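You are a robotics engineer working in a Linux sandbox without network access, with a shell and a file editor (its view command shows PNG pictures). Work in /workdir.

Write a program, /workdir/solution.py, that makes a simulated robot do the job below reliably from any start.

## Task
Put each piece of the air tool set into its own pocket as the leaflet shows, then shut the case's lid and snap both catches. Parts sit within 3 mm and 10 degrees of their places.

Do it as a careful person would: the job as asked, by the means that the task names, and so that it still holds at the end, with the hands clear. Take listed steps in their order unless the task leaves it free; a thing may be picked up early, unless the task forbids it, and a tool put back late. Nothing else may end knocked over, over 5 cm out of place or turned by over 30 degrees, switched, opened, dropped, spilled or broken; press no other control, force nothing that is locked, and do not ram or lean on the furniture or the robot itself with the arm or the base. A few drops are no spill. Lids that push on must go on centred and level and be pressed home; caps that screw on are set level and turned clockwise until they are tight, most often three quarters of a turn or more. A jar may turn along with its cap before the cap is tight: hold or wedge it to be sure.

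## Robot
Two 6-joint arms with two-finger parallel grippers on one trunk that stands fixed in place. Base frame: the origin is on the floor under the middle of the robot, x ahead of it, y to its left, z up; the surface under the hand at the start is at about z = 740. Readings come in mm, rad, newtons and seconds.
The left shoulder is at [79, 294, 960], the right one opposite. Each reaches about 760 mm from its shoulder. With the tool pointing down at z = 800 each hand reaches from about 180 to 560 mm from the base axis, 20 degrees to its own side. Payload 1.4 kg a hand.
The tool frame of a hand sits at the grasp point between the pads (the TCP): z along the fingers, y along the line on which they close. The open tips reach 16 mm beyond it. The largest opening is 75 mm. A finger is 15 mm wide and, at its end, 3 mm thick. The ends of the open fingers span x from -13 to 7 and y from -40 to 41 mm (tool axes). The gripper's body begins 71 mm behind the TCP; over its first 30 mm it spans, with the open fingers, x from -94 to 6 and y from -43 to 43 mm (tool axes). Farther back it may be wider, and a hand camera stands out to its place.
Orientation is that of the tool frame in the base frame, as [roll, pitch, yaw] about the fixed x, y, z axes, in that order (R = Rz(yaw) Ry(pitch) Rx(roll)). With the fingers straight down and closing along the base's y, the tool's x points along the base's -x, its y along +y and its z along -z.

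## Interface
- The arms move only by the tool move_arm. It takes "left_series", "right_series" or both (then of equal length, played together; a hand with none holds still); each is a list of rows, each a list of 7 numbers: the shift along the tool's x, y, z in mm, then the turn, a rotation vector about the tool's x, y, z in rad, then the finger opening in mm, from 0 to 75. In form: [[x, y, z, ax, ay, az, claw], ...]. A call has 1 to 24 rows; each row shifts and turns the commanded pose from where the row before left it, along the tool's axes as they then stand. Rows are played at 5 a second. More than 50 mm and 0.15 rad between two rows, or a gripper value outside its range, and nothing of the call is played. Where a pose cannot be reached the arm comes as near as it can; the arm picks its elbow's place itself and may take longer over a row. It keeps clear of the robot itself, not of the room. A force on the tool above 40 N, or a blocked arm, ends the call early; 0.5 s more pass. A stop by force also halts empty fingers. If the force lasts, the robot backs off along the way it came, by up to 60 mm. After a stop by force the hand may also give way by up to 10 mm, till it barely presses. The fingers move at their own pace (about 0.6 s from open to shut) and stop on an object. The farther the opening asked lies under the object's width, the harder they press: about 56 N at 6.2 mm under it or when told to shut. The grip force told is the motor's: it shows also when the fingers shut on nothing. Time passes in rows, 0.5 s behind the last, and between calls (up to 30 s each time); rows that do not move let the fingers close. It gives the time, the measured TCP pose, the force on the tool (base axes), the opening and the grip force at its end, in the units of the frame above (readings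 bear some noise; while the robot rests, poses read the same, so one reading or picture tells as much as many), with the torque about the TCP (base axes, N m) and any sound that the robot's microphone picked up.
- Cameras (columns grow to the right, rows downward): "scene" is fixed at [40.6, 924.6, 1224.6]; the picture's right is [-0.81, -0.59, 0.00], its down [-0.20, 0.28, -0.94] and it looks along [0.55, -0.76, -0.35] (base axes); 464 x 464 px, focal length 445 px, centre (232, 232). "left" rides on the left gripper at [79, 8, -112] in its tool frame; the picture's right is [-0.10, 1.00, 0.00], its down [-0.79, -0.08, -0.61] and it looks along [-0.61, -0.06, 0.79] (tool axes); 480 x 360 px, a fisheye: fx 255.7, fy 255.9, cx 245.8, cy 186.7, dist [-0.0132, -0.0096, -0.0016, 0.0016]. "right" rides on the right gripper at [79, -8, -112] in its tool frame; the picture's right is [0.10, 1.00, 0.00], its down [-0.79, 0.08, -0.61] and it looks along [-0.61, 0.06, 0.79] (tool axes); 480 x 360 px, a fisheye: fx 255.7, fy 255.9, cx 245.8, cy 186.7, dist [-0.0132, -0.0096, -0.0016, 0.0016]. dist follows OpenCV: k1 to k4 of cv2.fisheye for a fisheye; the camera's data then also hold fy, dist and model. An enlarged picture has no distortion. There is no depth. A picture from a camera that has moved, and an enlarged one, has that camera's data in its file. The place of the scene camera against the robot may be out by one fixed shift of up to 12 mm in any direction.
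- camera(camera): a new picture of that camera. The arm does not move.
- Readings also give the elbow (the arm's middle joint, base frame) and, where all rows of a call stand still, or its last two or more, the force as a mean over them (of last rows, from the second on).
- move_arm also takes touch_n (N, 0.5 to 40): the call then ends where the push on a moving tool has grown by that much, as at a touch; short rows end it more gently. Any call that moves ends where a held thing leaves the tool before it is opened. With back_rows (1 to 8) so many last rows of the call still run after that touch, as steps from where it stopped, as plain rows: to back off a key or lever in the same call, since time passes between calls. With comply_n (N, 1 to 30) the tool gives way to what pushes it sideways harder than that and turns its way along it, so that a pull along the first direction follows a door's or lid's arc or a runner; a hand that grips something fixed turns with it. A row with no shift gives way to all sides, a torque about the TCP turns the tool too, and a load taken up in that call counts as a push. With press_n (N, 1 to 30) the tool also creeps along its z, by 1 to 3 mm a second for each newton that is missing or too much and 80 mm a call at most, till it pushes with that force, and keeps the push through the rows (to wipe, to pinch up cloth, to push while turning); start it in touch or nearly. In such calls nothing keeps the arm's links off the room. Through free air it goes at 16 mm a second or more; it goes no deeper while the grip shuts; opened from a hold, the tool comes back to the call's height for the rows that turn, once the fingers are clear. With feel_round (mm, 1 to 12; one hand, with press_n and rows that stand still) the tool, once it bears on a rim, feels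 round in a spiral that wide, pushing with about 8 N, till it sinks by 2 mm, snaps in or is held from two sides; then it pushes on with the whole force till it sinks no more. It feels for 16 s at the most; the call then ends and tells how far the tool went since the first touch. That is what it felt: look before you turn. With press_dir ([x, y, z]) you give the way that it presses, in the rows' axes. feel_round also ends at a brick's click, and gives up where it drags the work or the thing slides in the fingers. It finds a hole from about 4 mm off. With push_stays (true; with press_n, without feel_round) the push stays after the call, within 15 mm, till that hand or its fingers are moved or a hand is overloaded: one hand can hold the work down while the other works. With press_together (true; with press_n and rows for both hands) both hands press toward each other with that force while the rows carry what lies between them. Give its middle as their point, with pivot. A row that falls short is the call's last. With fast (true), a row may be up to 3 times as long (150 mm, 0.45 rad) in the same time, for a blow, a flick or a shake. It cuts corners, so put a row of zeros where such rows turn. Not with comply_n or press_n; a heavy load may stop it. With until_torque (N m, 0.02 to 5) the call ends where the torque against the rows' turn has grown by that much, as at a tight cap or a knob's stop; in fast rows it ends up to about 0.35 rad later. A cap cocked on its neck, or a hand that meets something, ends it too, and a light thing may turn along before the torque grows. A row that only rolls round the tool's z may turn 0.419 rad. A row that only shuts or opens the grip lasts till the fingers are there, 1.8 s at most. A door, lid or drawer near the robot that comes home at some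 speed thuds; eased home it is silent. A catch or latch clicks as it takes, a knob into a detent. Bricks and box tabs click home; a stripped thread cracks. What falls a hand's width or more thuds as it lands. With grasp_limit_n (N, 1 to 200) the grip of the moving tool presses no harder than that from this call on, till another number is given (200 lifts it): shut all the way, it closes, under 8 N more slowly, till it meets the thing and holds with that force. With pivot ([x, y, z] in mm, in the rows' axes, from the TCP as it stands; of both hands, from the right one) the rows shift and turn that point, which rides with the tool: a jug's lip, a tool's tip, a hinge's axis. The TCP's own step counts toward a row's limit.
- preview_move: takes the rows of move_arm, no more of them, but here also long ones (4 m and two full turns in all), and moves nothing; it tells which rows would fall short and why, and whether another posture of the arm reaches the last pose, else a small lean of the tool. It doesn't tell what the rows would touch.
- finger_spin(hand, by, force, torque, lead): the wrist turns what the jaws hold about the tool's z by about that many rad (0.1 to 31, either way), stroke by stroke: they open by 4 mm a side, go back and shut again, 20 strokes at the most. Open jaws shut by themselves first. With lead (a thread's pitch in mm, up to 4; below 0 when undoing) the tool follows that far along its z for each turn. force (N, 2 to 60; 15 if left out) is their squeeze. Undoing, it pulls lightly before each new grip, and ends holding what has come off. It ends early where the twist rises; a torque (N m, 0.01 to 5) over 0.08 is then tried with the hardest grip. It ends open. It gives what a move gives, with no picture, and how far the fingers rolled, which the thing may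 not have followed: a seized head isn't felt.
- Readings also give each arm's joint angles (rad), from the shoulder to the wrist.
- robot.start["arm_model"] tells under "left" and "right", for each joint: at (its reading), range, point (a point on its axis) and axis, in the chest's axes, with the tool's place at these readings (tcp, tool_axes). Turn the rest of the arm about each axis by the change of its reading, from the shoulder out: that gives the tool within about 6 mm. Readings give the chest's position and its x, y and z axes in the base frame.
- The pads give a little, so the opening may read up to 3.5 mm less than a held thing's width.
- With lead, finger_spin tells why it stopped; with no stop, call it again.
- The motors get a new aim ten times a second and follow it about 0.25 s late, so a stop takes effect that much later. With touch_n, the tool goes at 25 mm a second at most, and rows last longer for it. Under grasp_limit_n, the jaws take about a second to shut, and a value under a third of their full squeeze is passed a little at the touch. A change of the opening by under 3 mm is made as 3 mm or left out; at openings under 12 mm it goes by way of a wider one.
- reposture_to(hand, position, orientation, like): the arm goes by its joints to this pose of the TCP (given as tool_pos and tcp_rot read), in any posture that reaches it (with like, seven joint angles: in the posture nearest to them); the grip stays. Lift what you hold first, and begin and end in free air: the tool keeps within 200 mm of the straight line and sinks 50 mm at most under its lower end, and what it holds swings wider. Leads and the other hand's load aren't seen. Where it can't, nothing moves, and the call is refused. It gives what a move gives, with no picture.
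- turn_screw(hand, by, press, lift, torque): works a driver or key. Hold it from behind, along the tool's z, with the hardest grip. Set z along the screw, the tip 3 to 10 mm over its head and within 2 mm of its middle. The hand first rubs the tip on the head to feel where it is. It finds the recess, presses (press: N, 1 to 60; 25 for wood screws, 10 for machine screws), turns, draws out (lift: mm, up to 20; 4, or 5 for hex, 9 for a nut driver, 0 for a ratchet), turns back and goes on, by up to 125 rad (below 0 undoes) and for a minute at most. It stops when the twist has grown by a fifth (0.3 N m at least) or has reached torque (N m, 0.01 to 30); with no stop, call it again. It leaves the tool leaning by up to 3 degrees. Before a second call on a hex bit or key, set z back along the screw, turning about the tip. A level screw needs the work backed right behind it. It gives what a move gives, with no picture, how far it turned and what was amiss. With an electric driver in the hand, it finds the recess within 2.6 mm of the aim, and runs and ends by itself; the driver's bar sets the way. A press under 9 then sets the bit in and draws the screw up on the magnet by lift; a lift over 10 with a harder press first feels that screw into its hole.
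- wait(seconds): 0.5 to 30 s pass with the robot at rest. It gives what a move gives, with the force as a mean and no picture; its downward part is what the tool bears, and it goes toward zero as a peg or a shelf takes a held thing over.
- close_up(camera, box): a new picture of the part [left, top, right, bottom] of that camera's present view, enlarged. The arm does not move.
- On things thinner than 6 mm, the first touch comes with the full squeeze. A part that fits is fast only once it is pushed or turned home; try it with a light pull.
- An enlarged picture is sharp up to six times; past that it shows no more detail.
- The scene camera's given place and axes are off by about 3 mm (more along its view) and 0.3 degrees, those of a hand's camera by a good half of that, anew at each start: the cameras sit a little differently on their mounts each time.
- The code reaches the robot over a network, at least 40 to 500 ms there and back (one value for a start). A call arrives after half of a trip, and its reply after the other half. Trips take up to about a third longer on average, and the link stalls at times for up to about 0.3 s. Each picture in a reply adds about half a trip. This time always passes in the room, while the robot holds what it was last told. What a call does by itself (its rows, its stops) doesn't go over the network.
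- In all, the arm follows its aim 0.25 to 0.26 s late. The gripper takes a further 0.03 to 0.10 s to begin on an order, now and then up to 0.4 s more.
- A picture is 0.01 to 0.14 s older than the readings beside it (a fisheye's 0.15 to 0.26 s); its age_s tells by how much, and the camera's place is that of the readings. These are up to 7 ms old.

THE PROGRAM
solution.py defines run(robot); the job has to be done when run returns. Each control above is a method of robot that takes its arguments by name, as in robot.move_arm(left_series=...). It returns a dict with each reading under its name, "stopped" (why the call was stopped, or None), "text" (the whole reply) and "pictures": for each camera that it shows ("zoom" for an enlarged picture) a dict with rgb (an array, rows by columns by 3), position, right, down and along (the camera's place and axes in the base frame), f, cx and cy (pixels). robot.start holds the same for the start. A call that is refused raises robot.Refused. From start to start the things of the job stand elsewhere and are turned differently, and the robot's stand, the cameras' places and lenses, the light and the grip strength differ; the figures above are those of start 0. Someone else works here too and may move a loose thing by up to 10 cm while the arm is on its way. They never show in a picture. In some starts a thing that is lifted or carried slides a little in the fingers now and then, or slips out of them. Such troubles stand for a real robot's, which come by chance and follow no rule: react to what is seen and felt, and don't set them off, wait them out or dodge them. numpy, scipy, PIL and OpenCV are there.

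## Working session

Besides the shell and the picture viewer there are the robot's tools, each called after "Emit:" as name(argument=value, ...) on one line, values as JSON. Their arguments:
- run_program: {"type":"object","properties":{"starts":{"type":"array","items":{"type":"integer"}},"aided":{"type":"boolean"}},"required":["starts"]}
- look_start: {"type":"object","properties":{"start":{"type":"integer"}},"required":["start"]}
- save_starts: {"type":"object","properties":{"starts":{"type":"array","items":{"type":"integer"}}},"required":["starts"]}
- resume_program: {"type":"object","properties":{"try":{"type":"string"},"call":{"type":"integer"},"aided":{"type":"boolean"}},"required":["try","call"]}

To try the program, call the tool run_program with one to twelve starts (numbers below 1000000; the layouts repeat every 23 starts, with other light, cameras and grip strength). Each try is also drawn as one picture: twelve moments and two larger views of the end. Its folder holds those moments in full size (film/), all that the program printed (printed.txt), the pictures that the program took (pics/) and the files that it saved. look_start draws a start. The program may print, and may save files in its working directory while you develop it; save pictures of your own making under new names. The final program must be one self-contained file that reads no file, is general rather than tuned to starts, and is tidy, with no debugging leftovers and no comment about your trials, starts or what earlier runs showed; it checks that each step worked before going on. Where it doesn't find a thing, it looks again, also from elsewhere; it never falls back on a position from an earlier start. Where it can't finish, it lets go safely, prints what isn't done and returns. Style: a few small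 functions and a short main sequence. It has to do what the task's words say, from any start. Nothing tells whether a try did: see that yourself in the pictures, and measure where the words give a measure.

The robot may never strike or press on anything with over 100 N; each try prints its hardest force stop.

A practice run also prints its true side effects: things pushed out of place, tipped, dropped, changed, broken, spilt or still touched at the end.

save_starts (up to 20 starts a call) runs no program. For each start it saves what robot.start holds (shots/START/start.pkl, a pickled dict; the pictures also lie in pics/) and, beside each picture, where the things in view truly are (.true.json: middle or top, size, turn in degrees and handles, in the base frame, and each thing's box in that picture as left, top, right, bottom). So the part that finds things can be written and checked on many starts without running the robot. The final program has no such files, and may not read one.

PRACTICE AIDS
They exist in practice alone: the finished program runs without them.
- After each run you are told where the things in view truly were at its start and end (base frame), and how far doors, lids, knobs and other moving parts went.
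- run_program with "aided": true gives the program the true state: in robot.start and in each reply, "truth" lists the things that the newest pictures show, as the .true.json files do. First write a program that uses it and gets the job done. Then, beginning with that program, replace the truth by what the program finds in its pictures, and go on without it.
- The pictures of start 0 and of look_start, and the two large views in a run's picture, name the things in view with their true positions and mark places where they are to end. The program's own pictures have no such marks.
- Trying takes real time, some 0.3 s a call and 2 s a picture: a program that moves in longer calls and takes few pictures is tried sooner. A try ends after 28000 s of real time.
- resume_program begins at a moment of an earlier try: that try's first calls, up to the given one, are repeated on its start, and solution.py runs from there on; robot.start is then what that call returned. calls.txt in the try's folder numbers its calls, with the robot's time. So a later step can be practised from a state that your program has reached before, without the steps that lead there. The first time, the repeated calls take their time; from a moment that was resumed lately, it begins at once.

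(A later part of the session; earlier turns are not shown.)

Emit:
run_program(starts=[1047,1048,1049,1050,1051,1052,1053,1054,1055,1056,1057,1058], aided=false)

```text
start 1047: the program ran to its end; ended at 1444 s after 667 calls; force stops 0; side effects: none; picture: runs/072_start1047/film.png
truly, at the start (base frame, mm): blow gun middle [511.0, 217.0, 751.0], turned -151.0 degrees; dial gauge middle [742.0, -122.0, 752.0], turned 82.0 degrees; thread tape roll middle [342.0, -504.0, 749.0], turned 157.0 degrees; tire chuck middle [385.0, 225.0, 749.0], turned -103.0 degrees; quick coupler middle [422.0, -435.0, 762.0], turned -84.0 degrees; hex reducer middle [497.0, -315.0, 755.0], turned -156.0 degrees; quick coupler middle [507.0, -263.0, 762.0], turned -171.0 degrees; hex reducer middle [384.0, -294.0, 755.0], turned 48.0 degrees; steel nipple middle [307.0, -352.0, 760.0], turned -119.0 degrees; steel nipple middle [651.0, -386.0, 760.0], turned 53.0 degrees; steel nipple middle [625.0, -280.0, 760.0], turned 140.0 degrees; tee connector middle [480.0, 339.0, 748.0], turned 11.0 degrees; elbow connector middle [626.0, 128.0, 748.0], turned 31.0 degrees; straight connector middle [681.0, 43.0, 748.0], turned -22.0 degrees; left case catch middle [346.0, 35.0, 757.0], turned to 60.0 degrees (shut 0.0, open 60.0); air tool case middle [451.0, -50.0, 752.0], turned -90.0 degrees
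truly, at the end (base frame, mm): blow gun middle [481.0, 14.0, 766.0], turned -89.0 degrees; dial gauge middle [487.0, -88.0, 766.0], turned -90.0 degrees; thread tape roll middle [498.0, -153.0, 767.0], turned -63.0 degrees; tire chuck middle [389.0, 22.0, 768.0], turned -90.0 degrees; quick coupler middle [440.0, -163.0, 770.0], turned -63.0 degrees; hex reducer middle [440.0, -123.0, 772.0], turned -90.0 degrees; quick coupler middle [393.0, -164.0, 770.0], turned -170.0 degrees; hex reducer middle [393.0, -124.0, 772.0], turned 30.0 degrees; steel nipple middle [408.0, -54.0, 774.0], turned -30.0 degrees; steel nipple middle [389.0, -84.0, 774.0], turned 91.0 degrees; steel nipple middle [427.0, -84.0, 774.0], turned -149.0 degrees; tee connector middle [471.0, -9.0, 767.0], turned -90.0 degrees; elbow connector middle [425.0, -15.0, 767.0], turned -90.0 degrees; straight connector middle [421.0, 48.0, 768.0], turned -89.0 degrees
truly, parts that move: left case catch turns from 0 (shut) to 60 (open) degrees: 60 at the start, -0 to 60 on the way, -0 at the end; right case catch turns from 0 (shut) to 60 (open) degrees: 60 at the start, -0 to 60 on the way, -0 at the end; clear case lid turns from 0 (shut) to 108 (open) degrees: 108 at the start, -0 to 108 on the way, -0 at the end
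The case is packed, shut and snapped.

start 1048: the program ran to its end; ended at 1031 s after 496 calls; force stops 0; side effects: none; picture: runs/072_start1048/film.png
truly, at the start (base frame, mm): blow gun middle [700.0, 273.0, 751.0], turned 144.0 degrees; dial gauge middle [469.0, -226.0, 752.0], turned -9.0 degrees; thread tape roll middle [623.0, -481.0, 749.0], turned 123.0 degrees; tire chuck middle [441.0, 254.0, 749.0], turned -129.0 degrees; quick coupler middle [448.0, -357.0, 762.0], turned -140.0 degrees; hex reducer middle [612.0, -201.0, 755.0], turned -118.0 degrees; quick coupler middle [553.0, -248.0, 762.0], turned 87.0 degrees; hex reducer middle [433.0, -460.0, 755.0], turned -176.0 degrees; steel nipple middle [578.0, -356.0, 760.0], turned -57.0 degrees; steel nipple middle [718.0, -228.0, 760.0], turned -136.0 degrees; steel nipple middle [701.0, -375.0, 760.0], turned -174.0 degrees; tee connector middle [574.0, 215.0, 748.0], turned 45.0 degrees; elbow connector middle [531.0, 306.0, 748.0], turned -85.0 degrees; straight connector middle [476.0, 365.0, 748.0], turned 33.0 degrees; left case catch middle [446.0, 85.0, 757.0], turned to 60.0 degrees (shut 0.0, open 60.0); air tool case middle [552.0, 0.0, 752.0], turned -90.0 degrees
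truly, at the end (base frame, mm): blow gun middle [584.0, 64.0, 766.0], turned -90.0 degrees; dial gauge middle [589.0, -39.0, 766.0], turned -89.0 degrees; thread tape roll middle [599.0, -102.0, 767.0], turned 163.0 degrees; tire chuck middle [493.0, 73.0, 768.0], turned -89.0 degrees; quick coupler middle [542.0, -113.0, 770.0], turned -100.0 degrees; hex reducer middle [495.0, -73.0, 772.0], turned -149.0 degrees; quick coupler middle [495.0, -112.0, 770.0], turned 107.0 degrees; hex reducer middle [542.0, -72.0, 772.0], turned -150.0 degrees; steel nipple middle [491.0, -34.0, 774.0], turned 30.0 degrees; steel nipple middle [510.0, -3.0, 774.0], turned -90.0 degrees; steel nipple middle [529.0, -33.0, 774.0], turned -149.0 degrees; tee connector middle [573.0, 42.0, 767.0], turned -90.0 degrees; elbow connector middle [530.0, 37.0, 767.0], turned -90.0 degrees; straight connector middle [524.0, 97.0, 768.0], turned 90.0 degrees
truly, parts that move: left case catch turns from 0 (shut) to 60 (open) degrees: 60 at the start, 0.1 to 60 on the way, 0.1 at the end; right case catch turns from 0 (shut) to 60 (open) degrees: 60 at the start, -0 to 60 on the way, -0 at the end; clear case lid turns from 0 (shut) to 108 (open) degrees: 108 at the start, -0 to 108 on the way, -0 at the end
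The case is packed, shut and snapped.

start 1049: the program ran to its end; ended at 1302 s after 571 calls; force stops 0; side effects: none; picture: runs/072_start1049/film.png
truly, at the start (base frame, mm): blow gun middle [579.0, 314.0, 751.0], turned 63.0 degrees; dial gauge middle [639.0, -84.0, 752.0], turned -153.0 degrees; thread tape roll middle [412.0, -430.0, 749.0], turned -147.0 degrees; tire chuck middle [310.0, 354.0, 749.0], turned -95.0 degrees; quick coupler middle [477.0, -158.0, 762.0], turned -91.0 degrees; hex reducer middle [295.0, 128.0, 755.0], turned -114.0 degrees; quick coupler middle [649.0, -208.0, 762.0], turned -14.0 degrees; hex reducer middle [539.0, -292.0, 755.0], turned 32.0 degrees; steel nipple middle [787.0, -264.0, 760.0], turned 129.0 degrees; steel nipple middle [505.0, -355.0, 760.0], turned 37.0 degrees; steel nipple middle [338.0, -183.0, 760.0], turned 103.0 degrees; tee connector middle [434.0, 422.0, 748.0], turned 59.0 degrees; elbow connector middle [530.0, 457.0, 748.0], turned -12.0 degrees; straight connector middle [428.0, 256.0, 748.0], turned -38.0 degrees; left case catch middle [346.0, 135.0, 757.0], turned to 60.0 degrees (shut 0.0, open 60.0); air tool case middle [452.0, 50.0, 752.0], turned -90.0 degrees
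truly, at the end (base frame, mm): blow gun middle [483.0, 113.0, 766.0], turned -90.0 degrees; dial gauge middle [489.0, 11.0, 766.0], turned -91.0 degrees; thread tape roll middle [501.0, -52.0, 767.0], turned -127.0 degrees; tire chuck middle [392.0, 124.0, 768.0], turned -90.0 degrees; quick coupler middle [395.0, -61.0, 770.0], turned -71.0 degrees; hex reducer middle [442.0, -22.0, 772.0], turned 151.0 degrees; quick coupler middle [441.0, -63.0, 770.0], turned 6.0 degrees; hex reducer middle [396.0, -22.0, 772.0], turned 89.0 degrees; steel nipple middle [410.0, 47.0, 774.0], turned 150.0 degrees; steel nipple middle [392.0, 16.0, 774.0], turned 90.0 degrees; steel nipple middle [429.0, 16.0, 774.0], turned 151.0 degrees; tee connector middle [472.0, 91.0, 767.0], turned -90.0 degrees; elbow connector middle [428.0, 87.0, 767.0], turned -90.0 degrees; straight connector middle [423.0, 149.0, 768.0], turned -91.0 degrees
truly, parts that move: left case catch turns from 0 (shut) to 60 (open) degrees: 60 at the start, -0 to 60 on the way, -0 at the end; right case catch turns from 0 (shut) to 60 (open) degrees: 60 at the start, 0.1 to 60 on the way, 0.1 at the end; clear case lid turns from 0 (shut) to 108 (open) degrees: 108 at the start, -0 to 108 on the way, -0 at the end
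Setback: the tire chuck slipped out of the jaws.
Setback: the blow gun slipped out of the jaws.
The case is packed, shut and snapped.

start 1050: the program ran to its end; ended at 1451 s after 664 calls; force stops 0; side effects: none; picture: runs/072_start1050/film.png
truly, at the start (base frame, mm): blow gun middle [503.0, 297.0, 751.0], turned 2.0 degrees; dial gauge middle [608.0, -124.0, 752.0], turned 177.0 degrees; thread tape roll middle [552.0, -255.0, 749.0], turned -174.0 degrees; tire chuck middle [363.0, 357.0, 749.0], turned -89.0 degrees; quick coupler middle [693.0, -180.0, 762.0], turned 2.0 degrees; hex reducer middle [428.0, -174.0, 755.0], turned -49.0 degrees; quick coupler middle [322.0, -196.0, 762.0], turned -160.0 degrees; hex reducer middle [375.0, -156.0, 755.0], turned -108.0 degrees; steel nipple middle [453.0, -305.0, 760.0], turned 83.0 degrees; steel nipple middle [362.0, -244.0, 760.0], turned -22.0 degrees; steel nipple middle [508.0, -357.0, 760.0], turned -74.0 degrees; tee connector middle [580.0, 384.0, 748.0], turned -62.0 degrees; elbow connector middle [293.0, 181.0, 748.0], turned -115.0 degrees; straight connector middle [462.0, 380.0, 748.0], turned 155.0 degrees; left case catch middle [346.0, 135.0, 757.0], turned to 60.0 degrees (shut 0.0, open 60.0); right case catch middle [346.0, -35.0, 757.0], turned to 60.0 degrees (shut 0.0, open 60.0)
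truly, at the end (base frame, mm): blow gun middle [484.0, 113.0, 766.0], turned -90.0 degrees; dial gauge middle [490.0, 11.0, 766.0], turned -90.0 degrees; thread tape roll middle [502.0, -52.0, 767.0], turned -174.0 degrees; tire chuck middle [391.0, 123.0, 768.0], turned -90.0 degrees; quick coupler middle [443.0, -61.0, 770.0], turned 21.0 degrees; hex reducer middle [442.0, -22.0, 772.0], turned -29.0 degrees; quick coupler middle [396.0, -61.0, 770.0], turned 179.0 degrees; hex reducer middle [396.0, -21.0, 772.0], turned -150.0 degrees; steel nipple middle [392.0, 16.0, 774.0], turned 150.0 degrees; steel nipple middle [429.0, 16.0, 774.0], turned 30.0 degrees; steel nipple middle [411.0, 49.0, 774.0], turned -30.0 degrees; tee connector middle [474.0, 90.0, 767.0], turned -89.0 degrees; elbow connector middle [430.0, 88.0, 767.0], turned -89.0 degrees; straight connector middle [424.0, 148.0, 768.0], turned 90.0 degrees
truly, parts that move: left case catch turns from 0 (shut) to 60 (open) degrees: 60 at the start, -0 to 60 on the way, -0 at the end; right case catch turns from 0 (shut) to 60 (open) degrees: 60 at the start, -0 to 60 on the way, -0 at the end; clear case lid turns from 0 (shut) to 108 (open) degrees: 108 at the start, -0 to 108 on the way, -0 at the end
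Setback: the dial gauge slipped out of the jaws.
Setback: the hex reducer slipped out of the jaws.
Setback: the fingers missed the hex reducer.
Setback: the fingers missed the hex reducer.
Setback: the fingers missed the hex reducer.
Setback: the fingers missed the hex reducer.
Setback: the fingers missed the hex reducer.
The case is packed, shut and snapped.

start 1051: the program ran to its end; ended at 1052 s after 519 calls; force stops 0; side effects: none; picture: runs/072_start1051/film.png
truly, at the start (base frame, mm): blow gun middle [447.0, 197.0, 751.0], turned -3.0 degrees; dial gauge middle [460.0, -558.0, 752.0], turned 124.0 degrees; thread tape roll middle [312.0, -264.0, 749.0], turned -40.0 degrees; tire chuck middle [310.0, 255.0, 749.0], turned -83.0 degrees; quick coupler middle [368.0, -403.0, 762.0], turned 86.0 degrees; hex reducer middle [405.0, -248.0, 755.0], turned -69.0 degrees; quick coupler middle [254.0, -507.0, 762.0], turned 24.0 degrees; hex reducer middle [471.0, -296.0, 755.0], turned 158.0 degrees; steel nipple middle [260.0, -189.0, 760.0], turned 35.0 degrees; steel nipple middle [243.0, -343.0, 760.0], turned 51.0 degrees; steel nipple middle [460.0, -468.0, 760.0], turned -52.0 degrees; tee connector middle [634.0, 265.0, 748.0], turned 165.0 degrees; elbow connector middle [550.0, -98.0, 748.0], turned -101.0 degrees; straight connector middle [262.0, 161.0, 748.0], turned 177.0 degrees; left case catch middle [296.0, 35.0, 757.0], turned to 60.0 degrees (shut 0.0, open 60.0); air tool case middle [401.0, -50.0, 752.0], turned -90.0 degrees
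truly, at the end (base frame, mm): blow gun middle [433.0, 13.0, 766.0], turned -90.0 degrees; dial gauge middle [439.0, -89.0, 766.0], turned -92.0 degrees; thread tape roll middle [450.0, -151.0, 767.0], turned 62.0 degrees; tire chuck middle [342.0, 23.0, 768.0], turned -91.0 degrees; quick coupler middle [392.0, -161.0, 770.0], turned 105.0 degrees; hex reducer middle [344.0, -121.0, 772.0], turned -90.0 degrees; quick coupler middle [344.0, -163.0, 770.0], turned 83.0 degrees; hex reducer middle [391.0, -121.0, 772.0], turned 90.0 degrees; steel nipple middle [379.0, -83.0, 774.0], turned 90.0 degrees; steel nipple middle [341.0, -83.0, 774.0], turned 150.0 degrees; steel nipple middle [360.0, -53.0, 774.0], turned 90.0 degrees; tee connector middle [423.0, -10.0, 767.0], turned -90.0 degrees; elbow connector middle [379.0, -13.0, 767.0], turned -91.0 degrees; straight connector middle [376.0, 48.0, 768.0], turned 90.0 degrees
truly, parts that move: left case catch turns from 0 (shut) to 60 (open) degrees: 60 at the start, 0.1 to 60 on the way, 0.1 at the end; right case catch turns from 0 (shut) to 60 (open) degrees: 60 at the start, -0 to 60 on the way, -0 at the end; clear case lid turns from 0 (shut) to 108 (open) degrees: 108 at the start, -0 to 108 on the way, -0 at the end
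The case is packed, shut and snapped.

start 1052: the program ran to its end; ended at 1127 s after 533 calls; force stops 0; side effects: none; picture: runs/072_start1052/film.png
truly, at the start (base frame, mm): blow gun middle [532.0, 231.0, 751.0], turned 96.0 degrees; dial gauge middle [513.0, -433.0, 752.0], turned 55.0 degrees; thread tape roll middle [601.0, -117.0, 749.0], turned 53.0 degrees; tire chuck middle [392.0, 330.0, 749.0], turned -72.0 degrees; quick coupler middle [518.0, -281.0, 762.0], turned -110.0 degrees; hex reducer middle [251.0, -60.0, 755.0], turned 128.0 degrees; quick coupler middle [336.0, -229.0, 762.0], turned 162.0 degrees; hex reducer middle [276.0, -434.0, 755.0], turned -116.0 degrees; steel nipple middle [324.0, -298.0, 760.0], turned -51.0 degrees; steel nipple middle [299.0, -186.0, 760.0], turned -70.0 degrees; steel nipple middle [405.0, -393.0, 760.0], turned -165.0 degrees; tee connector middle [277.0, 378.0, 748.0], turned -81.0 degrees; elbow connector middle [334.0, 199.0, 748.0], turned 26.0 degrees; straight connector middle [260.0, 56.0, 748.0], turned 18.0 degrees; left case catch middle [296.0, 85.0, 757.0], turned to 60.0 degrees (shut 0.0, open 60.0); air tool case middle [402.0, 0.0, 752.0], turned -90.0 degrees
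truly, at the end (base frame, mm): blow gun middle [434.0, 64.0, 766.0], turned -90.0 degrees; dial gauge middle [440.0, -38.0, 766.0], turned -90.0 degrees; thread tape roll middle [450.0, -102.0, 767.0], turned 134.0 degrees; tire chuck middle [344.0, 72.0, 768.0], turned -90.0 degrees; quick coupler middle [392.0, -113.0, 770.0], turned -90.0 degrees; hex reducer middle [392.0, -72.0, 772.0], turned -150.0 degrees; quick coupler middle [345.0, -113.0, 770.0], turned -138.0 degrees; hex reducer middle [345.0, -73.0, 772.0], turned -90.0 degrees; steel nipple middle [360.0, -3.0, 774.0], turned 28.0 degrees; steel nipple middle [379.0, -32.0, 774.0], turned -30.0 degrees; steel nipple middle [341.0, -33.0, 774.0], turned -89.0 degrees; tee connector middle [423.0, 41.0, 767.0], turned -90.0 degrees; elbow connector middle [378.0, 36.0, 767.0], turned -90.0 degrees; straight connector middle [376.0, 99.0, 768.0], turned 90.0 degrees
truly, parts that move: left case catch turns from 0 (shut) to 60 (open) degrees: 60 at the start, 0.1 to 60 on the way, 0.1 at the end; right case catch turns from 0 (shut) to 60 (open) degrees: 60 at the start, 0.1 to 60 on the way, 0.1 at the end; clear case lid turns from 0 (shut) to 108 (open) degrees: 108 at the start, -0 to 108 on the way, -0 at the end
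The case is packed, shut and snapped.

start 1053: the program ran to its end; ended at 1133 s after 503 calls; force stops 0; side effects: none; picture: runs/072_start1053/film.png
truly, at the start (base frame, mm): blow gun middle [640.0, 198.0, 751.0], turned 160.0 degrees; dial gauge middle [477.0, -320.0, 752.0], turned 169.0 degrees; thread tape roll middle [699.0, -529.0, 749.0], turned -137.0 degrees; tire chuck middle [433.0, 249.0, 749.0], turned -115.0 degrees; quick coupler middle [569.0, -427.0, 762.0], turned -65.0 degrees; hex reducer middle [350.0, -141.0, 755.0], turned 107.0 degrees; quick coupler middle [441.0, -439.0, 762.0], turned -74.0 degrees; hex reducer middle [692.0, -203.0, 755.0], turned 75.0 degrees; steel nipple middle [413.0, -250.0, 760.0], turned 54.0 degrees; steel nipple middle [363.0, -379.0, 760.0], turned 43.0 degrees; steel nipple middle [666.0, -341.0, 760.0], turned 174.0 degrees; tee connector middle [487.0, 140.0, 748.0], turned -8.0 degrees; elbow connector middle [394.0, 336.0, 748.0], turned -91.0 degrees; straight connector middle [414.0, 156.0, 748.0], turned 141.0 degrees; left case catch middle [396.0, 35.0, 757.0], turned to 60.0 degrees (shut 0.0, open 60.0); air tool case middle [501.0, -50.0, 752.0], turned -90.0 degrees
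truly, at the end (base frame, mm): blow gun middle [535.0, 14.0, 766.0], turned -90.0 degrees; dial gauge middle [540.0, -89.0, 766.0], turned -91.0 degrees; thread tape roll middle [550.0, -151.0, 767.0], turned -97.0 degrees; tire chuck middle [443.0, 23.0, 768.0], turned -90.0 degrees; quick coupler middle [492.0, -162.0, 770.0], turned -25.0 degrees; hex reducer middle [493.0, -123.0, 772.0], turned 90.0 degrees; quick coupler middle [446.0, -161.0, 770.0], turned -54.0 degrees; hex reducer middle [445.0, -122.0, 772.0], turned 30.0 degrees; steel nipple middle [481.0, -83.0, 774.0], turned 30.0 degrees; steel nipple middle [462.0, -52.0, 774.0], turned 90.0 degrees; steel nipple middle [442.0, -83.0, 774.0], turned 151.0 degrees; tee connector middle [524.0, -9.0, 767.0], turned -90.0 degrees; elbow connector middle [479.0, -14.0, 767.0], turned -90.0 degrees; straight connector middle [474.0, 49.0, 768.0], turned 90.0 degrees
truly, parts that move: left case catch turns from 0 (shut) to 60 (open) degrees: 60 at the start, -0 to 60 on the way, -0 at the end; right case catch turns from 0 (shut) to 60 (open) degrees: 60 at the start, -0 to 60 on the way, -0 at the end; clear case lid turns from 0 (shut) to 108 (open) degrees: 108 at the start, -0 to 108 on the way, -0 at the end
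The case is packed, shut and snapped.

start 1054: the program ran to its end; ended at 1481 s after 699 calls; force stops 0; side effects: none; picture: runs/072_start1054/film.png
truly, at the start (base frame, mm): blow gun middle [671.0, 312.0, 751.0], turned -102.0 degrees; dial gauge middle [727.0, -107.0, 752.0], turned -19.0 degrees; thread tape roll middle [599.0, -257.0, 749.0], turned 152.0 degrees; tire chuck middle [465.0, 335.0, 749.0], turned -99.0 degrees; quick coupler middle [428.0, -299.0, 762.0], turned 84.0 degrees; hex reducer middle [421.0, 12.0, 755.0], turned -112.0 degrees; quick coupler middle [492.0, -426.0, 762.0], turned 145.0 degrees; hex reducer middle [482.0, -290.0, 755.0], turned -138.0 degrees; steel nipple middle [419.0, -175.0, 760.0], turned -147.0 degrees; steel nipple middle [676.0, -189.0, 760.0], turned 16.0 degrees; steel nipple middle [580.0, -365.0, 760.0], turned -3.0 degrees; tee connector middle [442.0, 203.0, 748.0], turned -112.0 degrees; elbow connector middle [526.0, 299.0, 748.0], turned -150.0 degrees; straight connector middle [567.0, 374.0, 748.0], turned 86.0 degrees; left case catch middle [446.0, 85.0, 757.0], turned to 60.0 degrees (shut 0.0, open 60.0); right case catch middle [446.0, -85.0, 757.0], turned to 60.0 degrees (shut 0.0, open 60.0)
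truly, at the end (base frame, mm): blow gun middle [576.0, 62.0, 766.0], turned -90.0 degrees; dial gauge middle [581.0, -39.0, 766.0], turned -90.0 degrees; thread tape roll middle [593.0, -103.0, 767.0], turned 175.0 degrees; tire chuck middle [486.0, 73.0, 768.0], turned -90.0 degrees; quick coupler middle [486.0, -113.0, 770.0], turned 103.0 degrees; hex reducer middle [487.0, -73.0, 772.0], turned -150.0 degrees; quick coupler middle [534.0, -113.0, 770.0], turned -173.0 degrees; hex reducer middle [534.0, -73.0, 772.0], turned -151.0 degrees; steel nipple middle [521.0, -34.0, 774.0], turned -149.0 degrees; steel nipple middle [502.0, -3.0, 774.0], turned 91.0 degrees; steel nipple middle [483.0, -34.0, 774.0], turned 30.0 degrees; tee connector middle [566.0, 41.0, 767.0], turned -90.0 degrees; elbow connector middle [522.0, 35.0, 767.0], turned -91.0 degrees; straight connector middle [518.0, 98.0, 768.0], turned 90.0 degrees
truly, parts that move: left case catch turns from 0 (shut) to 60 (open) degrees: 60 at the start, 0.1 to 60 on the way, 0.1 at the end; right case catch turns from 0 (shut) to 60 (open) degrees: 60 at the start, 0.1 to 60 on the way, 0.1 at the end; clear case lid turns from 0 (shut) to 108 (open) degrees: 108 at the start, -0 to 108 on the way, -0 at the end
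Setback: the dial gauge slipped out of the jaws.
The case is packed, shut and snapped.

start 1055: the program ran to its end; ended at 1100 s after 499 calls; force stops 0; side effects: none; picture: runs/072_start1055/film.png
truly, at the start (base frame, mm): blow gun middle [552.0, 285.0, 751.0], turned -11.0 degrees; dial gauge middle [325.0, -298.0, 752.0], turned -125.0 degrees; thread tape roll middle [510.0, -396.0, 749.0], turned 169.0 degrees; tire chuck middle [428.0, 178.0, 749.0], turned -99.0 degrees; quick coupler middle [649.0, -18.0, 762.0], turned 134.0 degrees; hex reducer middle [565.0, -533.0, 755.0], turned -175.0 degrees; quick coupler middle [475.0, -256.0, 762.0], turned -120.0 degrees; hex reducer middle [582.0, -391.0, 755.0], turned -119.0 degrees; steel nipple middle [417.0, -397.0, 760.0], turned -140.0 degrees; steel nipple middle [404.0, -261.0, 760.0], turned 125.0 degrees; steel nipple middle [407.0, -339.0, 760.0], turned 167.0 degrees; tee connector middle [379.0, 298.0, 748.0], turned 24.0 degrees; elbow connector middle [573.0, 147.0, 748.0], turned 176.0 degrees; straight connector middle [333.0, 134.0, 748.0], turned -20.0 degrees; left case catch middle [346.0, 35.0, 757.0], turned to 60.0 degrees (shut 0.0, open 60.0); air tool case middle [451.0, -50.0, 752.0], turned -90.0 degrees
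truly, at the end (base frame, mm): blow gun middle [484.0, 14.0, 766.0], turned -90.0 degrees; dial gauge middle [489.0, -88.0, 766.0], turned -90.0 degrees; thread tape roll middle [500.0, -152.0, 767.0], turned -169.0 degrees; tire chuck middle [392.0, 22.0, 768.0], turned -90.0 degrees; quick coupler middle [396.0, -161.0, 770.0], turned 133.0 degrees; hex reducer middle [442.0, -122.0, 772.0], turned -151.0 degrees; quick coupler middle [443.0, -163.0, 770.0], turned -78.0 degrees; hex reducer middle [395.0, -123.0, 772.0], turned -90.0 degrees; steel nipple middle [410.0, -52.0, 774.0], turned -89.0 degrees; steel nipple middle [429.0, -84.0, 774.0], turned 90.0 degrees; steel nipple middle [392.0, -83.0, 774.0], turned 150.0 degrees; tee connector middle [472.0, -10.0, 767.0], turned -90.0 degrees; elbow connector middle [428.0, -14.0, 767.0], turned -90.0 degrees; straight connector middle [425.0, 48.0, 768.0], turned -90.0 degrees
truly, parts that move: left case catch turns from 0 (shut) to 60 (open) degrees: 60 at the start, 0.1 to 60 on the way, 0.1 at the end; right case catch turns from 0 (shut) to 60 (open) degrees: 60 at the start, -0 to 60 on the way, -0 at the end; clear case lid turns from 0 (shut) to 108 (open) degrees: 108 at the start, -0 to 108 on the way, -0 at the end
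The case is packed, shut and snapped.

start 1056: the program ran to its end; ended at 1408 s after 665 calls; force stops 0; side effects: none; picture: runs/072_start1056/film.png
truly, at the start (base frame, mm): blow gun middle [627.0, 319.0, 751.0], turned 39.0 degrees; dial gauge middle [564.0, -380.0, 752.0], turned 11.0 degrees; thread tape roll middle [502.0, -550.0, 749.0], turned -69.0 degrees; tire chuck middle [494.0, 192.0, 749.0], turned -128.0 degrees; quick coupler middle [760.0, -381.0, 762.0], turned 101.0 degrees; hex reducer middle [348.0, -230.0, 755.0], turned 43.0 degrees; quick coupler middle [373.0, -450.0, 762.0], turned 120.0 degrees; hex reducer middle [669.0, -199.0, 755.0], turned 35.0 degrees; steel nipple middle [399.0, -339.0, 760.0], turned -82.0 degrees; steel nipple middle [424.0, -414.0, 760.0], turned -174.0 degrees; steel nipple middle [693.0, -323.0, 760.0], turned -83.0 degrees; tee connector middle [405.0, 152.0, 748.0], turned 33.0 degrees; elbow connector middle [421.0, 289.0, 748.0], turned -1.0 degrees; straight connector middle [690.0, 82.0, 748.0], turned 96.0 degrees; right case catch middle [396.0, -185.0, 757.0], turned to 60.0 degrees (shut 0.0, open 60.0)
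truly, at the end (base frame, mm): blow gun middle [535.0, -38.0, 766.0], turned -90.0 degrees; dial gauge middle [539.0, -138.0, 766.0], turned -89.0 degrees; thread tape roll middle [551.0, -202.0, 767.0], turned -29.0 degrees; tire chuck middle [443.0, -30.0, 768.0], turned -90.0 degrees; quick coupler middle [445.0, -213.0, 770.0], turned 122.0 degrees; hex reducer middle [493.0, -172.0, 772.0], turned 30.0 degrees; quick coupler middle [493.0, -211.0, 770.0], turned 161.0 degrees; hex reducer middle [445.0, -173.0, 772.0], turned -30.0 degrees; steel nipple middle [442.0, -133.0, 774.0], turned -90.0 degrees; steel nipple middle [461.0, -103.0, 774.0], turned -150.0 degrees; steel nipple middle [479.0, -134.0, 774.0], turned -90.0 degrees; tee connector middle [522.0, -61.0, 767.0], turned -90.0 degrees; elbow connector middle [479.0, -66.0, 767.0], turned -89.0 degrees; straight connector middle [474.0, -4.0, 768.0], turned 90.0 degrees
truly, parts that move: right case catch turns from 0 (shut) to 60 (open) degrees: 60 at the start, 0.1 to 60 on the way, 0.1 at the end; left case catch turns from 0 (shut) to 60 (open) degrees: 60 at the start, -0 to 60 on the way, -0 at the end; clear case lid turns from 0 (shut) to 108 (open) degrees: 108 at the start, -0 to 108 on the way, -0 at the end
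Setback: the case is not where it was.
The case is packed, shut and snapped.

start 1057: the program ran to its end; ended at 10463 s after 2695 calls; force stops 0; side effects: kit reducer on the floor; picture: runs/072_start1057/film.png
truly, at the start (base frame, mm): blow gun middle [663.0, 315.0, 751.0], turned 158.0 degrees; dial gauge middle [501.0, -312.0, 752.0], turned 102.0 degrees; thread tape roll middle [664.0, -25.0, 749.0], turned -159.0 degrees; tire chuck middle [523.0, 381.0, 749.0], turned -121.0 degrees; quick coupler middle [406.0, -107.0, 762.0], turned 148.0 degrees; hex reducer middle [332.0, -6.0, 755.0], turned -163.0 degrees; quick coupler middle [543.0, -226.0, 762.0], turned 49.0 degrees; hex reducer middle [368.0, -238.0, 755.0], turned -14.0 degrees; steel nipple middle [432.0, -227.0, 760.0], turned -26.0 degrees; steel nipple middle [598.0, -149.0, 760.0], turned 96.0 degrees; steel nipple middle [651.0, -228.0, 760.0], turned -100.0 degrees; tee connector middle [590.0, 603.0, 748.0], turned 69.0 degrees; elbow connector middle [448.0, 491.0, 748.0], turned 33.0 degrees; straight connector middle [622.0, 466.0, 748.0], turned 75.0 degrees; left case catch middle [396.0, 185.0, 757.0], turned to 60.0 degrees (shut 0.0, open 60.0); right case catch middle [396.0, 15.0, 757.0], turned to 60.0 degrees (shut 0.0, open 60.0)
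truly, at the end (base frame, mm): blow gun middle [530.0, 167.0, 766.0], turned -90.0 degrees; dial gauge middle [535.0, 64.0, 766.0], turned -93.0 degrees; thread tape roll middle [557.0, 359.0, 749.0], turned -99.0 degrees; tire chuck middle [440.0, 176.0, 768.0], turned -90.0 degrees; quick coupler middle [406.0, -107.0, 762.0], turned 148.0 degrees; hex reducer middle [347.0, 18.0, 10.0], turned 175.0 degrees; quick coupler middle [543.0, -226.0, 762.0], turned 49.0 degrees; hex reducer middle [488.0, 30.0, 772.0], turned 30.0 degrees; steel nipple middle [475.0, 69.0, 774.0], turned 30.0 degrees; steel nipple middle [456.0, 100.0, 774.0], turned 149.0 degrees; steel nipple middle [437.0, 69.0, 774.0], turned -32.0 degrees; tee connector middle [519.0, 144.0, 767.0], turned -90.0 degrees; elbow connector middle [475.0, 138.0, 767.0], turned -89.0 degrees; straight connector middle [471.0, 202.0, 768.0], turned 90.0 degrees; left case catch middle [392.0, 188.0, 757.0], turned to 60.0 degrees (shut 0.0, open 60.0)
truly, parts that move: left case catch turns from 0 (shut) to 60 (open) degrees: 60 at the start, 60 to 60 on the way, 60 at the end; right case catch turns from 0 (shut) to 60 (open) degrees: 60 at the start, 60 to 60 on the way, 60 at the end; clear case lid turns from 0 (shut) to 108 (open) degrees: 108 at the start, 6.8 to 108 on the way, 108 at the end
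Setback: the hex reducer slipped out of the jaws.
Setback: the hex reducer was not found.
Setback: the hex reducer was not found.
Setback: the hex reducer was not found.
Setback: the fingers missed the hex reducer.
Setback: the hex reducer was not found.
Setback: the hex reducer was not found.
Not done: pack the hex reducer, pack the quick coupler, check the pockets, shut the lid, snap the left catch, snap the right catch

start 1058: the program ran to its end; ended at 895 s after 481 calls; force stops 0; side effects: none; picture: runs/072_start1058/film.png
truly, at the start (base frame, mm): blow gun middle [572.0, 222.0, 751.0], turned -126.0 degrees; dial gauge middle [402.0, -404.0, 752.0], turned -106.0 degrees; thread tape roll middle [334.0, -261.0, 749.0], turned 45.0 degrees; tire chuck middle [381.0, 187.0, 749.0], turned -83.0 degrees; quick coupler middle [438.0, -474.0, 762.0], turned -139.0 degrees; hex reducer middle [502.0, -338.0, 755.0], turned -112.0 degrees; quick coupler middle [422.0, -235.0, 762.0], turned 79.0 degrees; hex reducer middle [388.0, -562.0, 755.0], turned -29.0 degrees; steel nipple middle [533.0, -224.0, 760.0], turned 174.0 degrees; steel nipple middle [477.0, -286.0, 760.0], turned 15.0 degrees; steel nipple middle [352.0, -470.0, 760.0], turned -169.0 degrees; tee connector middle [309.0, 181.0, 748.0], turned -68.0 degrees; elbow connector middle [483.0, 343.0, 748.0], turned 121.0 degrees; straight connector middle [313.0, 79.0, 748.0], turned 123.0 degrees; left case catch middle [346.0, 35.0, 757.0], turned to 60.0 degrees (shut 0.0, open 60.0); air tool case middle [452.0, -50.0, 752.0], turned -90.0 degrees
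truly, at the end (base frame, mm): blow gun middle [484.0, 14.0, 766.0], turned -90.0 degrees; dial gauge middle [490.0, -89.0, 766.0], turned -90.0 degrees; thread tape roll middle [501.0, -152.0, 767.0], turned 145.0 degrees; tire chuck middle [391.0, 23.0, 768.0], turned -90.0 degrees; quick coupler middle [395.0, -163.0, 770.0], turned -119.0 degrees; hex reducer middle [395.0, -123.0, 772.0], turned -90.0 degrees; quick coupler middle [443.0, -162.0, 770.0], turned 39.0 degrees; hex reducer middle [443.0, -123.0, 772.0], turned 31.0 degrees; steel nipple middle [410.0, -53.0, 774.0], turned -89.0 degrees; steel nipple middle [430.0, -84.0, 774.0], turned 30.0 degrees; steel nipple middle [391.0, -83.0, 774.0], turned -90.0 degrees; tee connector middle [474.0, -8.0, 767.0], turned -90.0 degrees; elbow connector middle [428.0, -12.0, 767.0], turned -90.0 degrees; straight connector middle [425.0, 48.0, 768.0], turned 90.0 degrees
truly, parts that move: left case catch turns from 0 (shut) to 60 (open) degrees: 60 at the start, -0 to 60 on the way, -0 at the end; right case catch turns from 0 (shut) to 60 (open) degrees: 60 at the start, -0 to 60 on the way, -0 at the end; clear case lid turns from 0 (shut) to 108 (open) degrees: 108 at the start, -0 to 108 on the way, -0 at the end
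The case is packed, shut and snapped.
```

```bash
cd /workdir && cat > tmp/ends072.txt <<'E'
1047: blow gun middle [481.0, 14.0, 766.0], turned -89.0 degrees; dial gauge middle [487.0, -88.0, 766.0], turned -90.0 degrees; thread tape roll middle [498.0, -153.0, 767.0], turned -63.0 degrees; tire chuck middle [389.0, 22.0, 768.0], turned -90.0 degrees; quick coupler middle [440.0, -163.0, 770.0], turned -63.0 degrees; hex reducer middle [440.0, -123.0, 772.0], turned -90.0 degrees; quick coupler middle [393.0, -164.0, 770.0], turned -170.0 degrees; hex reducer middle [393.0, -124.0, 772.0], turned 30.0 degrees; steel nipple middle [408.0, -54.0, 774.0], turned -30.0 degrees; steel nipple middle [389.0, -84.0, 774.0], turned 91.0 degrees; steel nipple middle [427.0, -84.0, 774.0], turned -149.0 degrees; tee connector middle [471.0, -9.0, 767.0], turned -90.0 degrees; elbow connector middle [425.0, -15.0, 767.0], turned -90.0 degrees; straight connector middle [421.0, 48.0, 768.0], turned -89.0 degrees
1048: blow gun middle [584.0, 64.0, 766.0], turned -90.0 degrees; dial gauge middle [589.0, -39.0, 766.0], turned -89.0 degrees; thread tape roll middle [599.0, -102.0, 767.0], turned 163.0 degrees; tire chuck middle [493.0, 73.0, 768.0], turned -89.0 degrees; quick coupler middle [542.0, -113.0, 770.0], turned -100.0 degrees; hex reducer middle [495.0, -73.0, 772.0], turned -149.0 degrees; quick coupler middle [495.0, -112.0, 770.0], turned 107.0 degrees; hex reducer middle [542.0, -72.0, 772.0], turned -150.0 degrees; steel nipple middle [491.0, -34.0, 774.0], turned 30.0 degrees; steel nipple middle [510.0, -3.0, 774.0], turned -90.0 degrees; steel nipple middle [529.0, -33.0, 774.0], turned -149.0 degrees; tee connector middle [573.0, 42.0, 767.0], turned -90.0 degrees;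 elbow connector middle [530.0, 37.0, 767.0], turned -90.0 degrees; straight connector middle [524.0, 97.0, 768.0], turned 90.0 degrees
1049: blow gun middle [483.0, 113.0, 766.0], turned -90.0 degrees; dial gauge middle [489.0, 11.0, 766.0], turned -91.0 degrees; thread tape roll middle [501.0, -52.0, 767.0], turned -127.0 degrees; tire chuck middle [392.0, 124.0, 768.0], turned -90.0 degrees; quick coupler middle [395.0, -61.0, 770.0], turned -71.0 degrees; hex reducer middle [442.0, -22.0, 772.0], turned 151.0 degrees; quick coupler middle [441.0, -63.0, 770.0], turned 6.0 degrees; hex reducer middle [396.0, -22.0, 772.0], turned 89.0 degrees; steel nipple middle [410.0, 47.0, 774.0], turned 150.0 degrees; steel nipple middle [392.0, 16.0, 774.0], turned 90.0 degrees; steel nipple middle [429.0, 16.0, 774.0], turned 151.0 degrees; tee connector middle [472.0, 91.0, 767.0], turned -90.0 degrees; elbow connector middle [428.0, 87.0, 767.0], turned -90.0 degrees; straight connector middle [423.0, 149.0, 768.0], turned -91.0 degrees
1050: blow gun middle [484.0, 113.0, 766.0], turned -90.0 degrees; dial gauge middle [490.0, 11.0, 766.0], turned -90.0 degrees; thread tape roll middle [502.0, -52.0, 767.0], turned -174.0 degrees; tire chuck middle [391.0, 123.0, 768.0], turned -90.0 degrees; quick coupler middle [443.0, -61.0, 770.0], turned 21.0 degrees; hex reducer middle [442.0, -22.0, 772.0], turned -29.0 degrees; quick coupler middle [396.0, -61.0, 770.0], turned 179.0 degrees; hex reducer middle [396.0, -21.0, 772.0], turned -150.0 degrees; steel nipple middle [392.0, 16.0, 774.0], turned 150.0 degrees; steel nipple middle [429.0, 16.0, 774.0], turned 30.0 degrees; steel nipple middle [411.0, 49.0, 774.0], turned -30.0 degrees; tee connector middle [474.0, 90.0, 767.0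], turned -89.0 degrees; elbow connector middle [430.0, 88.0, 767.0], turned -89.0 degrees; straight connector middle [424.0, 148.0, 768.0], turned 90.0 degrees
1051: blow gun middle [433.0, 13.0, 766.0], turned -90.0 degrees; dial gauge middle [439.0, -89.0, 766.0], turned -92.0 degrees; thread tape roll middle [450.0, -151.0, 767.0], turned 62.0 degrees; tire chuck middle [342.0, 23.0, 768.0], turned -91.0 degrees; quick coupler middle [392.0, -161.0, 770.0], turned 105.0 degrees; hex reducer middle [344.0, -121.0, 772.0], turned -90.0 degrees; quick coupler middle [344.0, -163.0, 770.0], turned 83.0 degrees; hex reducer middle [391.0, -121.0, 772.0], turned 90.0 degrees; steel nipple middle [379.0, -83.0, 774.0], turned 90.0 degrees; steel nipple middle [341.0, -83.0, 774.0], turned 150.0 degrees; steel nipple middle [360.0, -53.0, 774.0], turned 90.0 degrees; tee connector middle [423.0, -10.0, 767.0], turned -90.0 degrees; elbow connector middle [379.0, -13.0, 767.0], turned -91.0 degrees; straight connector middle [376.0, 48.0, 768.0], turned 90.0 degrees
1052: blow gun middle [434.0, 64.0, 766.0], turned -90.0 degrees; dial gauge middle [440.0, -38.0, 766.0], turned -90.0 degrees; thread tape roll middle [450.0, -102.0, 767.0], turned 134.0 degrees; tire chuck middle [344.0, 72.0, 768.0], turned -90.0 degrees; quick coupler middle [392.0, -113.0, 770.0], turned -90.0 degrees; hex reducer middle [392.0, -72.0, 772.0], turned -150.0 degrees; quick coupler middle [345.0, -113.0, 770.0], turned -138.0 degrees; hex reducer middle [345.0, -73.0, 772.0], turned -90.0 degrees; steel nipple middle [360.0, -3.0, 774.0], turned 28.0 degrees; steel nipple middle [379.0, -32.0, 774.0], turned -30.0 degrees; steel nipple middle [341.0, -33.0, 774.0], turned -89.0 degrees; tee connector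 middle [423.0, 41.0, 767.0], turned -90.0 degrees; elbow connector middle [378.0, 36.0, 767.0], turned -90.0 degrees; straight connector middle [376.0, 99.0, 768.0], turned 90.0 degrees
1053: blow gun middle [535.0, 14.0, 766.0], turned -90.0 degrees; dial gauge middle [540.0, -89.0, 766.0], turned -91.0 degrees; thread tape roll middle [550.0, -151.0, 767.0], turned -97.0 degrees; tire chuck middle [443.0, 23.0, 768.0], turned -90.0 degrees; quick coupler middle [492.0, -162.0, 770.0], turned -25.0 degrees; hex reducer middle [493.0, -123.0, 772.0], turned 90.0 degrees; quick coupler middle [446.0, -161.0, 770.0], turned -54.0 degrees; hex reducer middle [445.0, -122.0, 772.0], turned 30.0 degrees; steel nipple middle [481.0, -83.0, 774.0], turned 30.0 degrees; steel nipple middle [462.0, -52.0, 774.0], turned 90.0 degrees; steel nipple middle [442.0, -83.0, 774.0], turned 151.0 degrees; tee connector middle [524.0, -9.0, 767.0], turned -90.0 degrees; elbow connector middle [479.0, -14.0, 767.0], turned -90.0 degrees; straight connector middle [474.0, 49.0, 768.0], turned 90.0 degrees
1054: blow gun middle [576.0, 62.0, 766.0], turned -90.0 degrees; dial gauge middle [581.0, -39.0, 766.0], turned -90.0 degrees; thread tape roll middle [593.0, -103.0, 767.0], turned 175.0 degrees; tire chuck middle [486.0, 73.0, 768.0], turned -90.0 degrees; quick coupler middle [486.0, -113.0, 770.0], turned 103.0 degrees; hex reducer middle [487.0, -73.0, 772.0], turned -150.0 degrees; quick coupler middle [534.0, -113.0, 770.0], turned -173.0 degrees; hex reducer middle [534.0, -73.0, 772.0], turned -151.0 degrees; steel nipple middle [521.0, -34.0, 774.0], turned -149.0 degrees; steel nipple middle [502.0, -3.0, 774.0], turned 91.0 degrees; steel nipple middle [483.0, -34.0, 774.0],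 turned 30.0 degrees; tee connector middle [566.0, 41.0, 767.0], turned -90.0 degrees; elbow connector middle [522.0, 35.0, 767.0], turned -91.0 degrees; straight connector middle [518.0, 98.0, 768.0], turned 90.0 degrees
1055: blow gun middle [484.0, 14.0, 766.0], turned -90.0 degrees; dial gauge middle [489.0, -88.0, 766.0], turned -90.0 degrees; thread tape roll middle [500.0, -152.0, 767.0], turned -169.0 degrees; tire chuck middle [392.0, 22.0, 768.0], turned -90.0 degrees; quick coupler middle [396.0, -161.0, 770.0], turned 133.0 degrees; hex reducer middle [442.0, -122.0, 772.0], turned -151.0 degrees; quick coupler middle [443.0, -163.0, 770.0], turned -78.0 degrees; hex reducer middle [395.0, -123.0, 772.0], turned -90.0 degrees; steel nipple middle [410.0, -52.0, 774.0], turned -89.0 degrees; steel nipple middle [429.0, -84.0, 774.0], turned 90.0 degrees; steel nipple middle [392.0, -83.0, 774.0], turned 150.0 degrees; tee connector middle [472.0, -10.0, 767.0], turned -90.0 degrees; elbow connector middle [428.0, -14.0, 767.0], turned -90.0 degrees; straight connector middle [425.0, 48.0, 768.0], turned -90.0 degrees
1056: blow gun middle [535.0, -38.0, 766.0], turned -90.0 degrees; dial gauge middle [539.0, -138.0, 766.0], turned -89.0 degrees; thread tape roll middle [551.0, -202.0, 767.0], turned -29.0 degrees; tire chuck middle [443.0, -30.0, 768.0], turned -90.0 degrees; quick coupler middle [445.0, -213.0, 770.0], turned 122.0 degrees; hex reducer middle [493.0, -172.0, 772.0], turned 30.0 degrees; quick coupler middle [493.0, -211.0, 770.0], turned 161.0 degrees; hex reducer middle [445.0, -173.0, 772.0], turned -30.0 degrees; steel nipple middle [442.0, -133.0, 774.0], turned -90.0 degrees; steel nipple middle [461.0, -103.0, 774.0], turned -150.0 degrees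; steel nipple middle [479.0, -134.0, 774.0], turned -90.0 degrees; tee connector middle [522.0, -61.0, 767.0], turned -90.0 degrees; elbow connector middle [479.0, -66.0, 767.0], turned -89.0 degrees; straight connector middle [474.0, -4.0, 768.0], turned 90.0 degrees
1058: blow gun middle [484.0, 14.0, 766.0], turned -90.0 degrees; dial gauge middle [490.0, -89.0, 766.0], turned -90.0 degrees; thread tape roll middle [501.0, -152.0, 767.0], turned 145.0 degrees; tire chuck middle [391.0, 23.0, 768.0], turned -90.0 degrees; quick coupler middle [395.0, -163.0, 770.0], turned -119.0 degrees; hex reducer middle [395.0, -123.0, 772.0], turned -90.0 degrees; quick coupler middle [443.0, -162.0, 770.0], turned 39.0 degrees; hex reducer middle [443.0, -123.0, 772.0], turned 31.0 degrees; steel nipple middle [410.0, -53.0, 774.0], turned -89.0 degrees; steel nipple middle [430.0, -84.0, 774.0], turned 30.0 degrees; steel nipple middle [391.0, -83.0, 774.0], turned -90.0 degrees; tee connector middle [474.0, -8.0, 767.0], turned -90.0 degrees; elbow connector middle [428.0, -12.0, 767.0], turned -90.0 degrees; straight connector middle [425.0, 48.0, 768.0], turned 90.0 degrees
E
timeout 100 python3 dev/measure.py tmp/ends072.txt; cmp solution.py runs/072_start1058/solution.py && echo unchanged; cat runs/07[012]_start*/printed.txt | sed -E 's/the (hex reducer|quick coupler|blow gun|dial gauge|tire chuck|straight connector|steel nipple|tee connector|elbow connector|tape roll)/PART/' | sort | uniq -c; grep -l slipped runs/07[012]_start*/printed.txt | wc -l
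```

```text
1047 case yaw 0.4 worst: tee connector 2.0 [1.9 0.5 0. ] blow gun 1.6 [-0.5  1.5  0. ] max turn 0.6
1048 case yaw -0.1 worst: elbow connector 2.0 [1.7 1.1 0. ] tee connector 1.5 [0.9 1.2 0. ] max turn 1.1
1049 case yaw 0.1 worst: tire chuck 1.9 [0.1 1.6 1. ] straight connector 1.6 [-0.8  1.   1. ] max turn 1.1
1050 case yaw 0.1 worst: elbow connector 2.2 [1.3 1.7 0. ] tire chuck 2.1 [-1.7  0.4  1. ] max turn 0.9
1051 case yaw -0.3 worst: straight connector 1.7 [ 1.4 -0.2  1. ] blow gun 1.7 [-1.7  0.1  0. ] max turn 1.7
1052 case yaw -0.2 worst: straight connector 1.9 [1.2 1.1 1. ] tire chuck 1.7 [ 1.2 -0.5  1. ] max turn 1.8
1053 case yaw -0.1 worst: straight connector 1.7 [-1.2  0.8  1. ] tee connector 1.2 [ 1.2 -0.2  0. ] max turn 1.1
1054 case yaw -0.4 worst: tape roll 1.6 [1.6 0.2 0. ] tee connector 1.6 [1.2 1.  0. ] max turn 1.4
1055 case yaw 0.1 worst: quick coupler 1.5 [ 0.4  1.3 -0.5] straight connector 1.4 [0.9 0.2 1. ] max turn 1.1
1056 case yaw 0.1 worst: quick coupler 2.0 [ 0.3  2.  -0.5] tire chuck 1.9 [ 0.5 -1.5  1. ] max turn 0.9
1058 case yaw 0.2 worst: tee connector 2.2 [1.9 0.9 0. ] elbow connector 2.1 [-0.3  2.   0. ] max turn 0.8
unchanged
      1 Not done: pack PART, check the pockets, shut the lid, snap the left catch, snap the right catch
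      1 Not done: pack PART, pack the quick coupler, check the pockets, shut the lid, snap the left catch, snap the right catch
      1 Setback: PART does not go into its pocket.
     13 Setback: PART slipped out of the jaws.
     11 Setback: PART was not found.
      1 Setback: the case is not where it was.
      7 Setback: the fingers missed PART.
     33 The case is packed, shut and snapped.
10
```

View /workdir/runs/072_start1057/film.png

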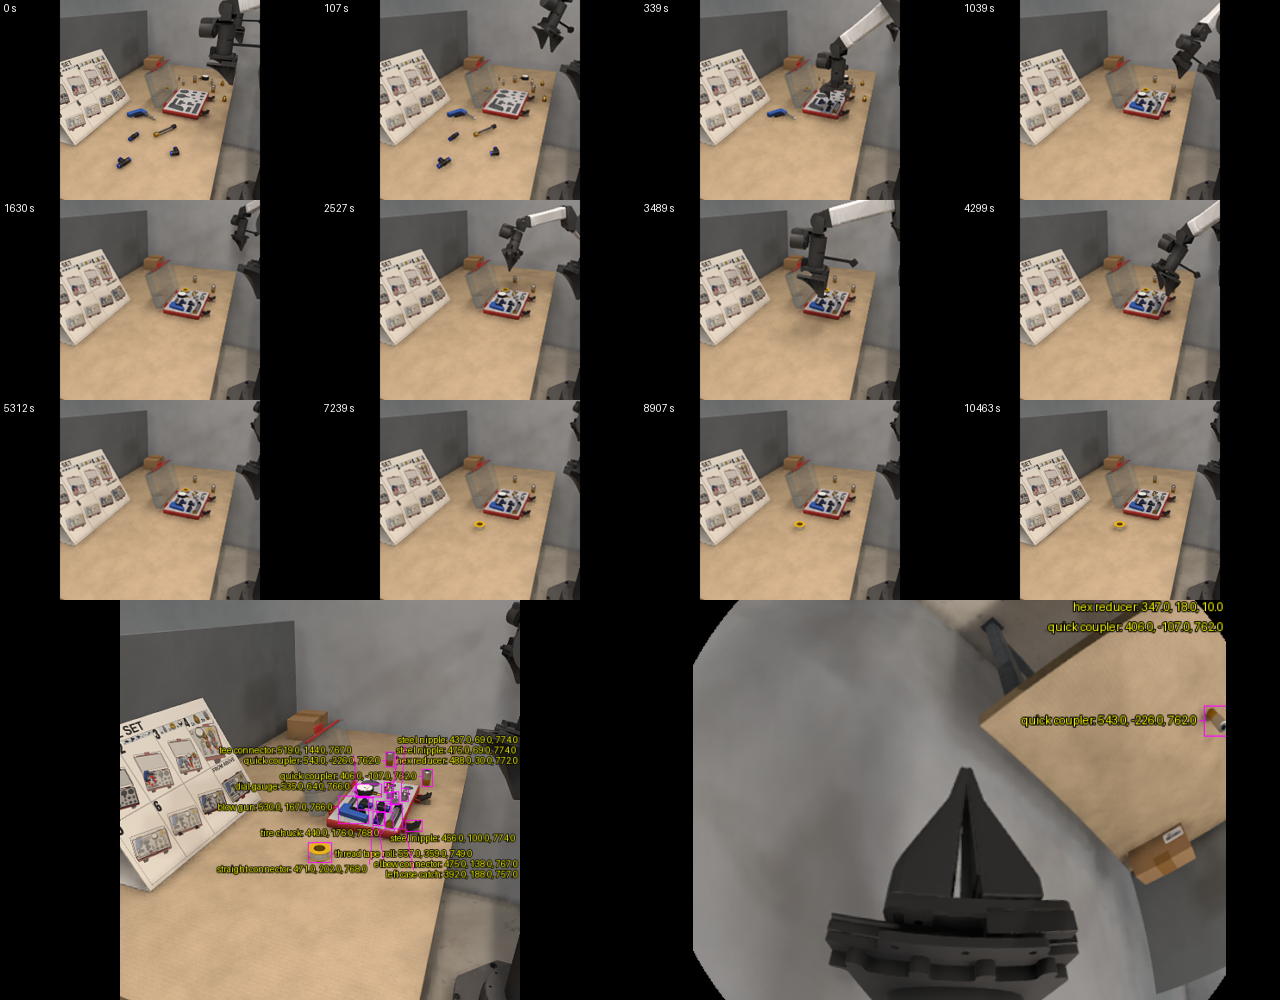

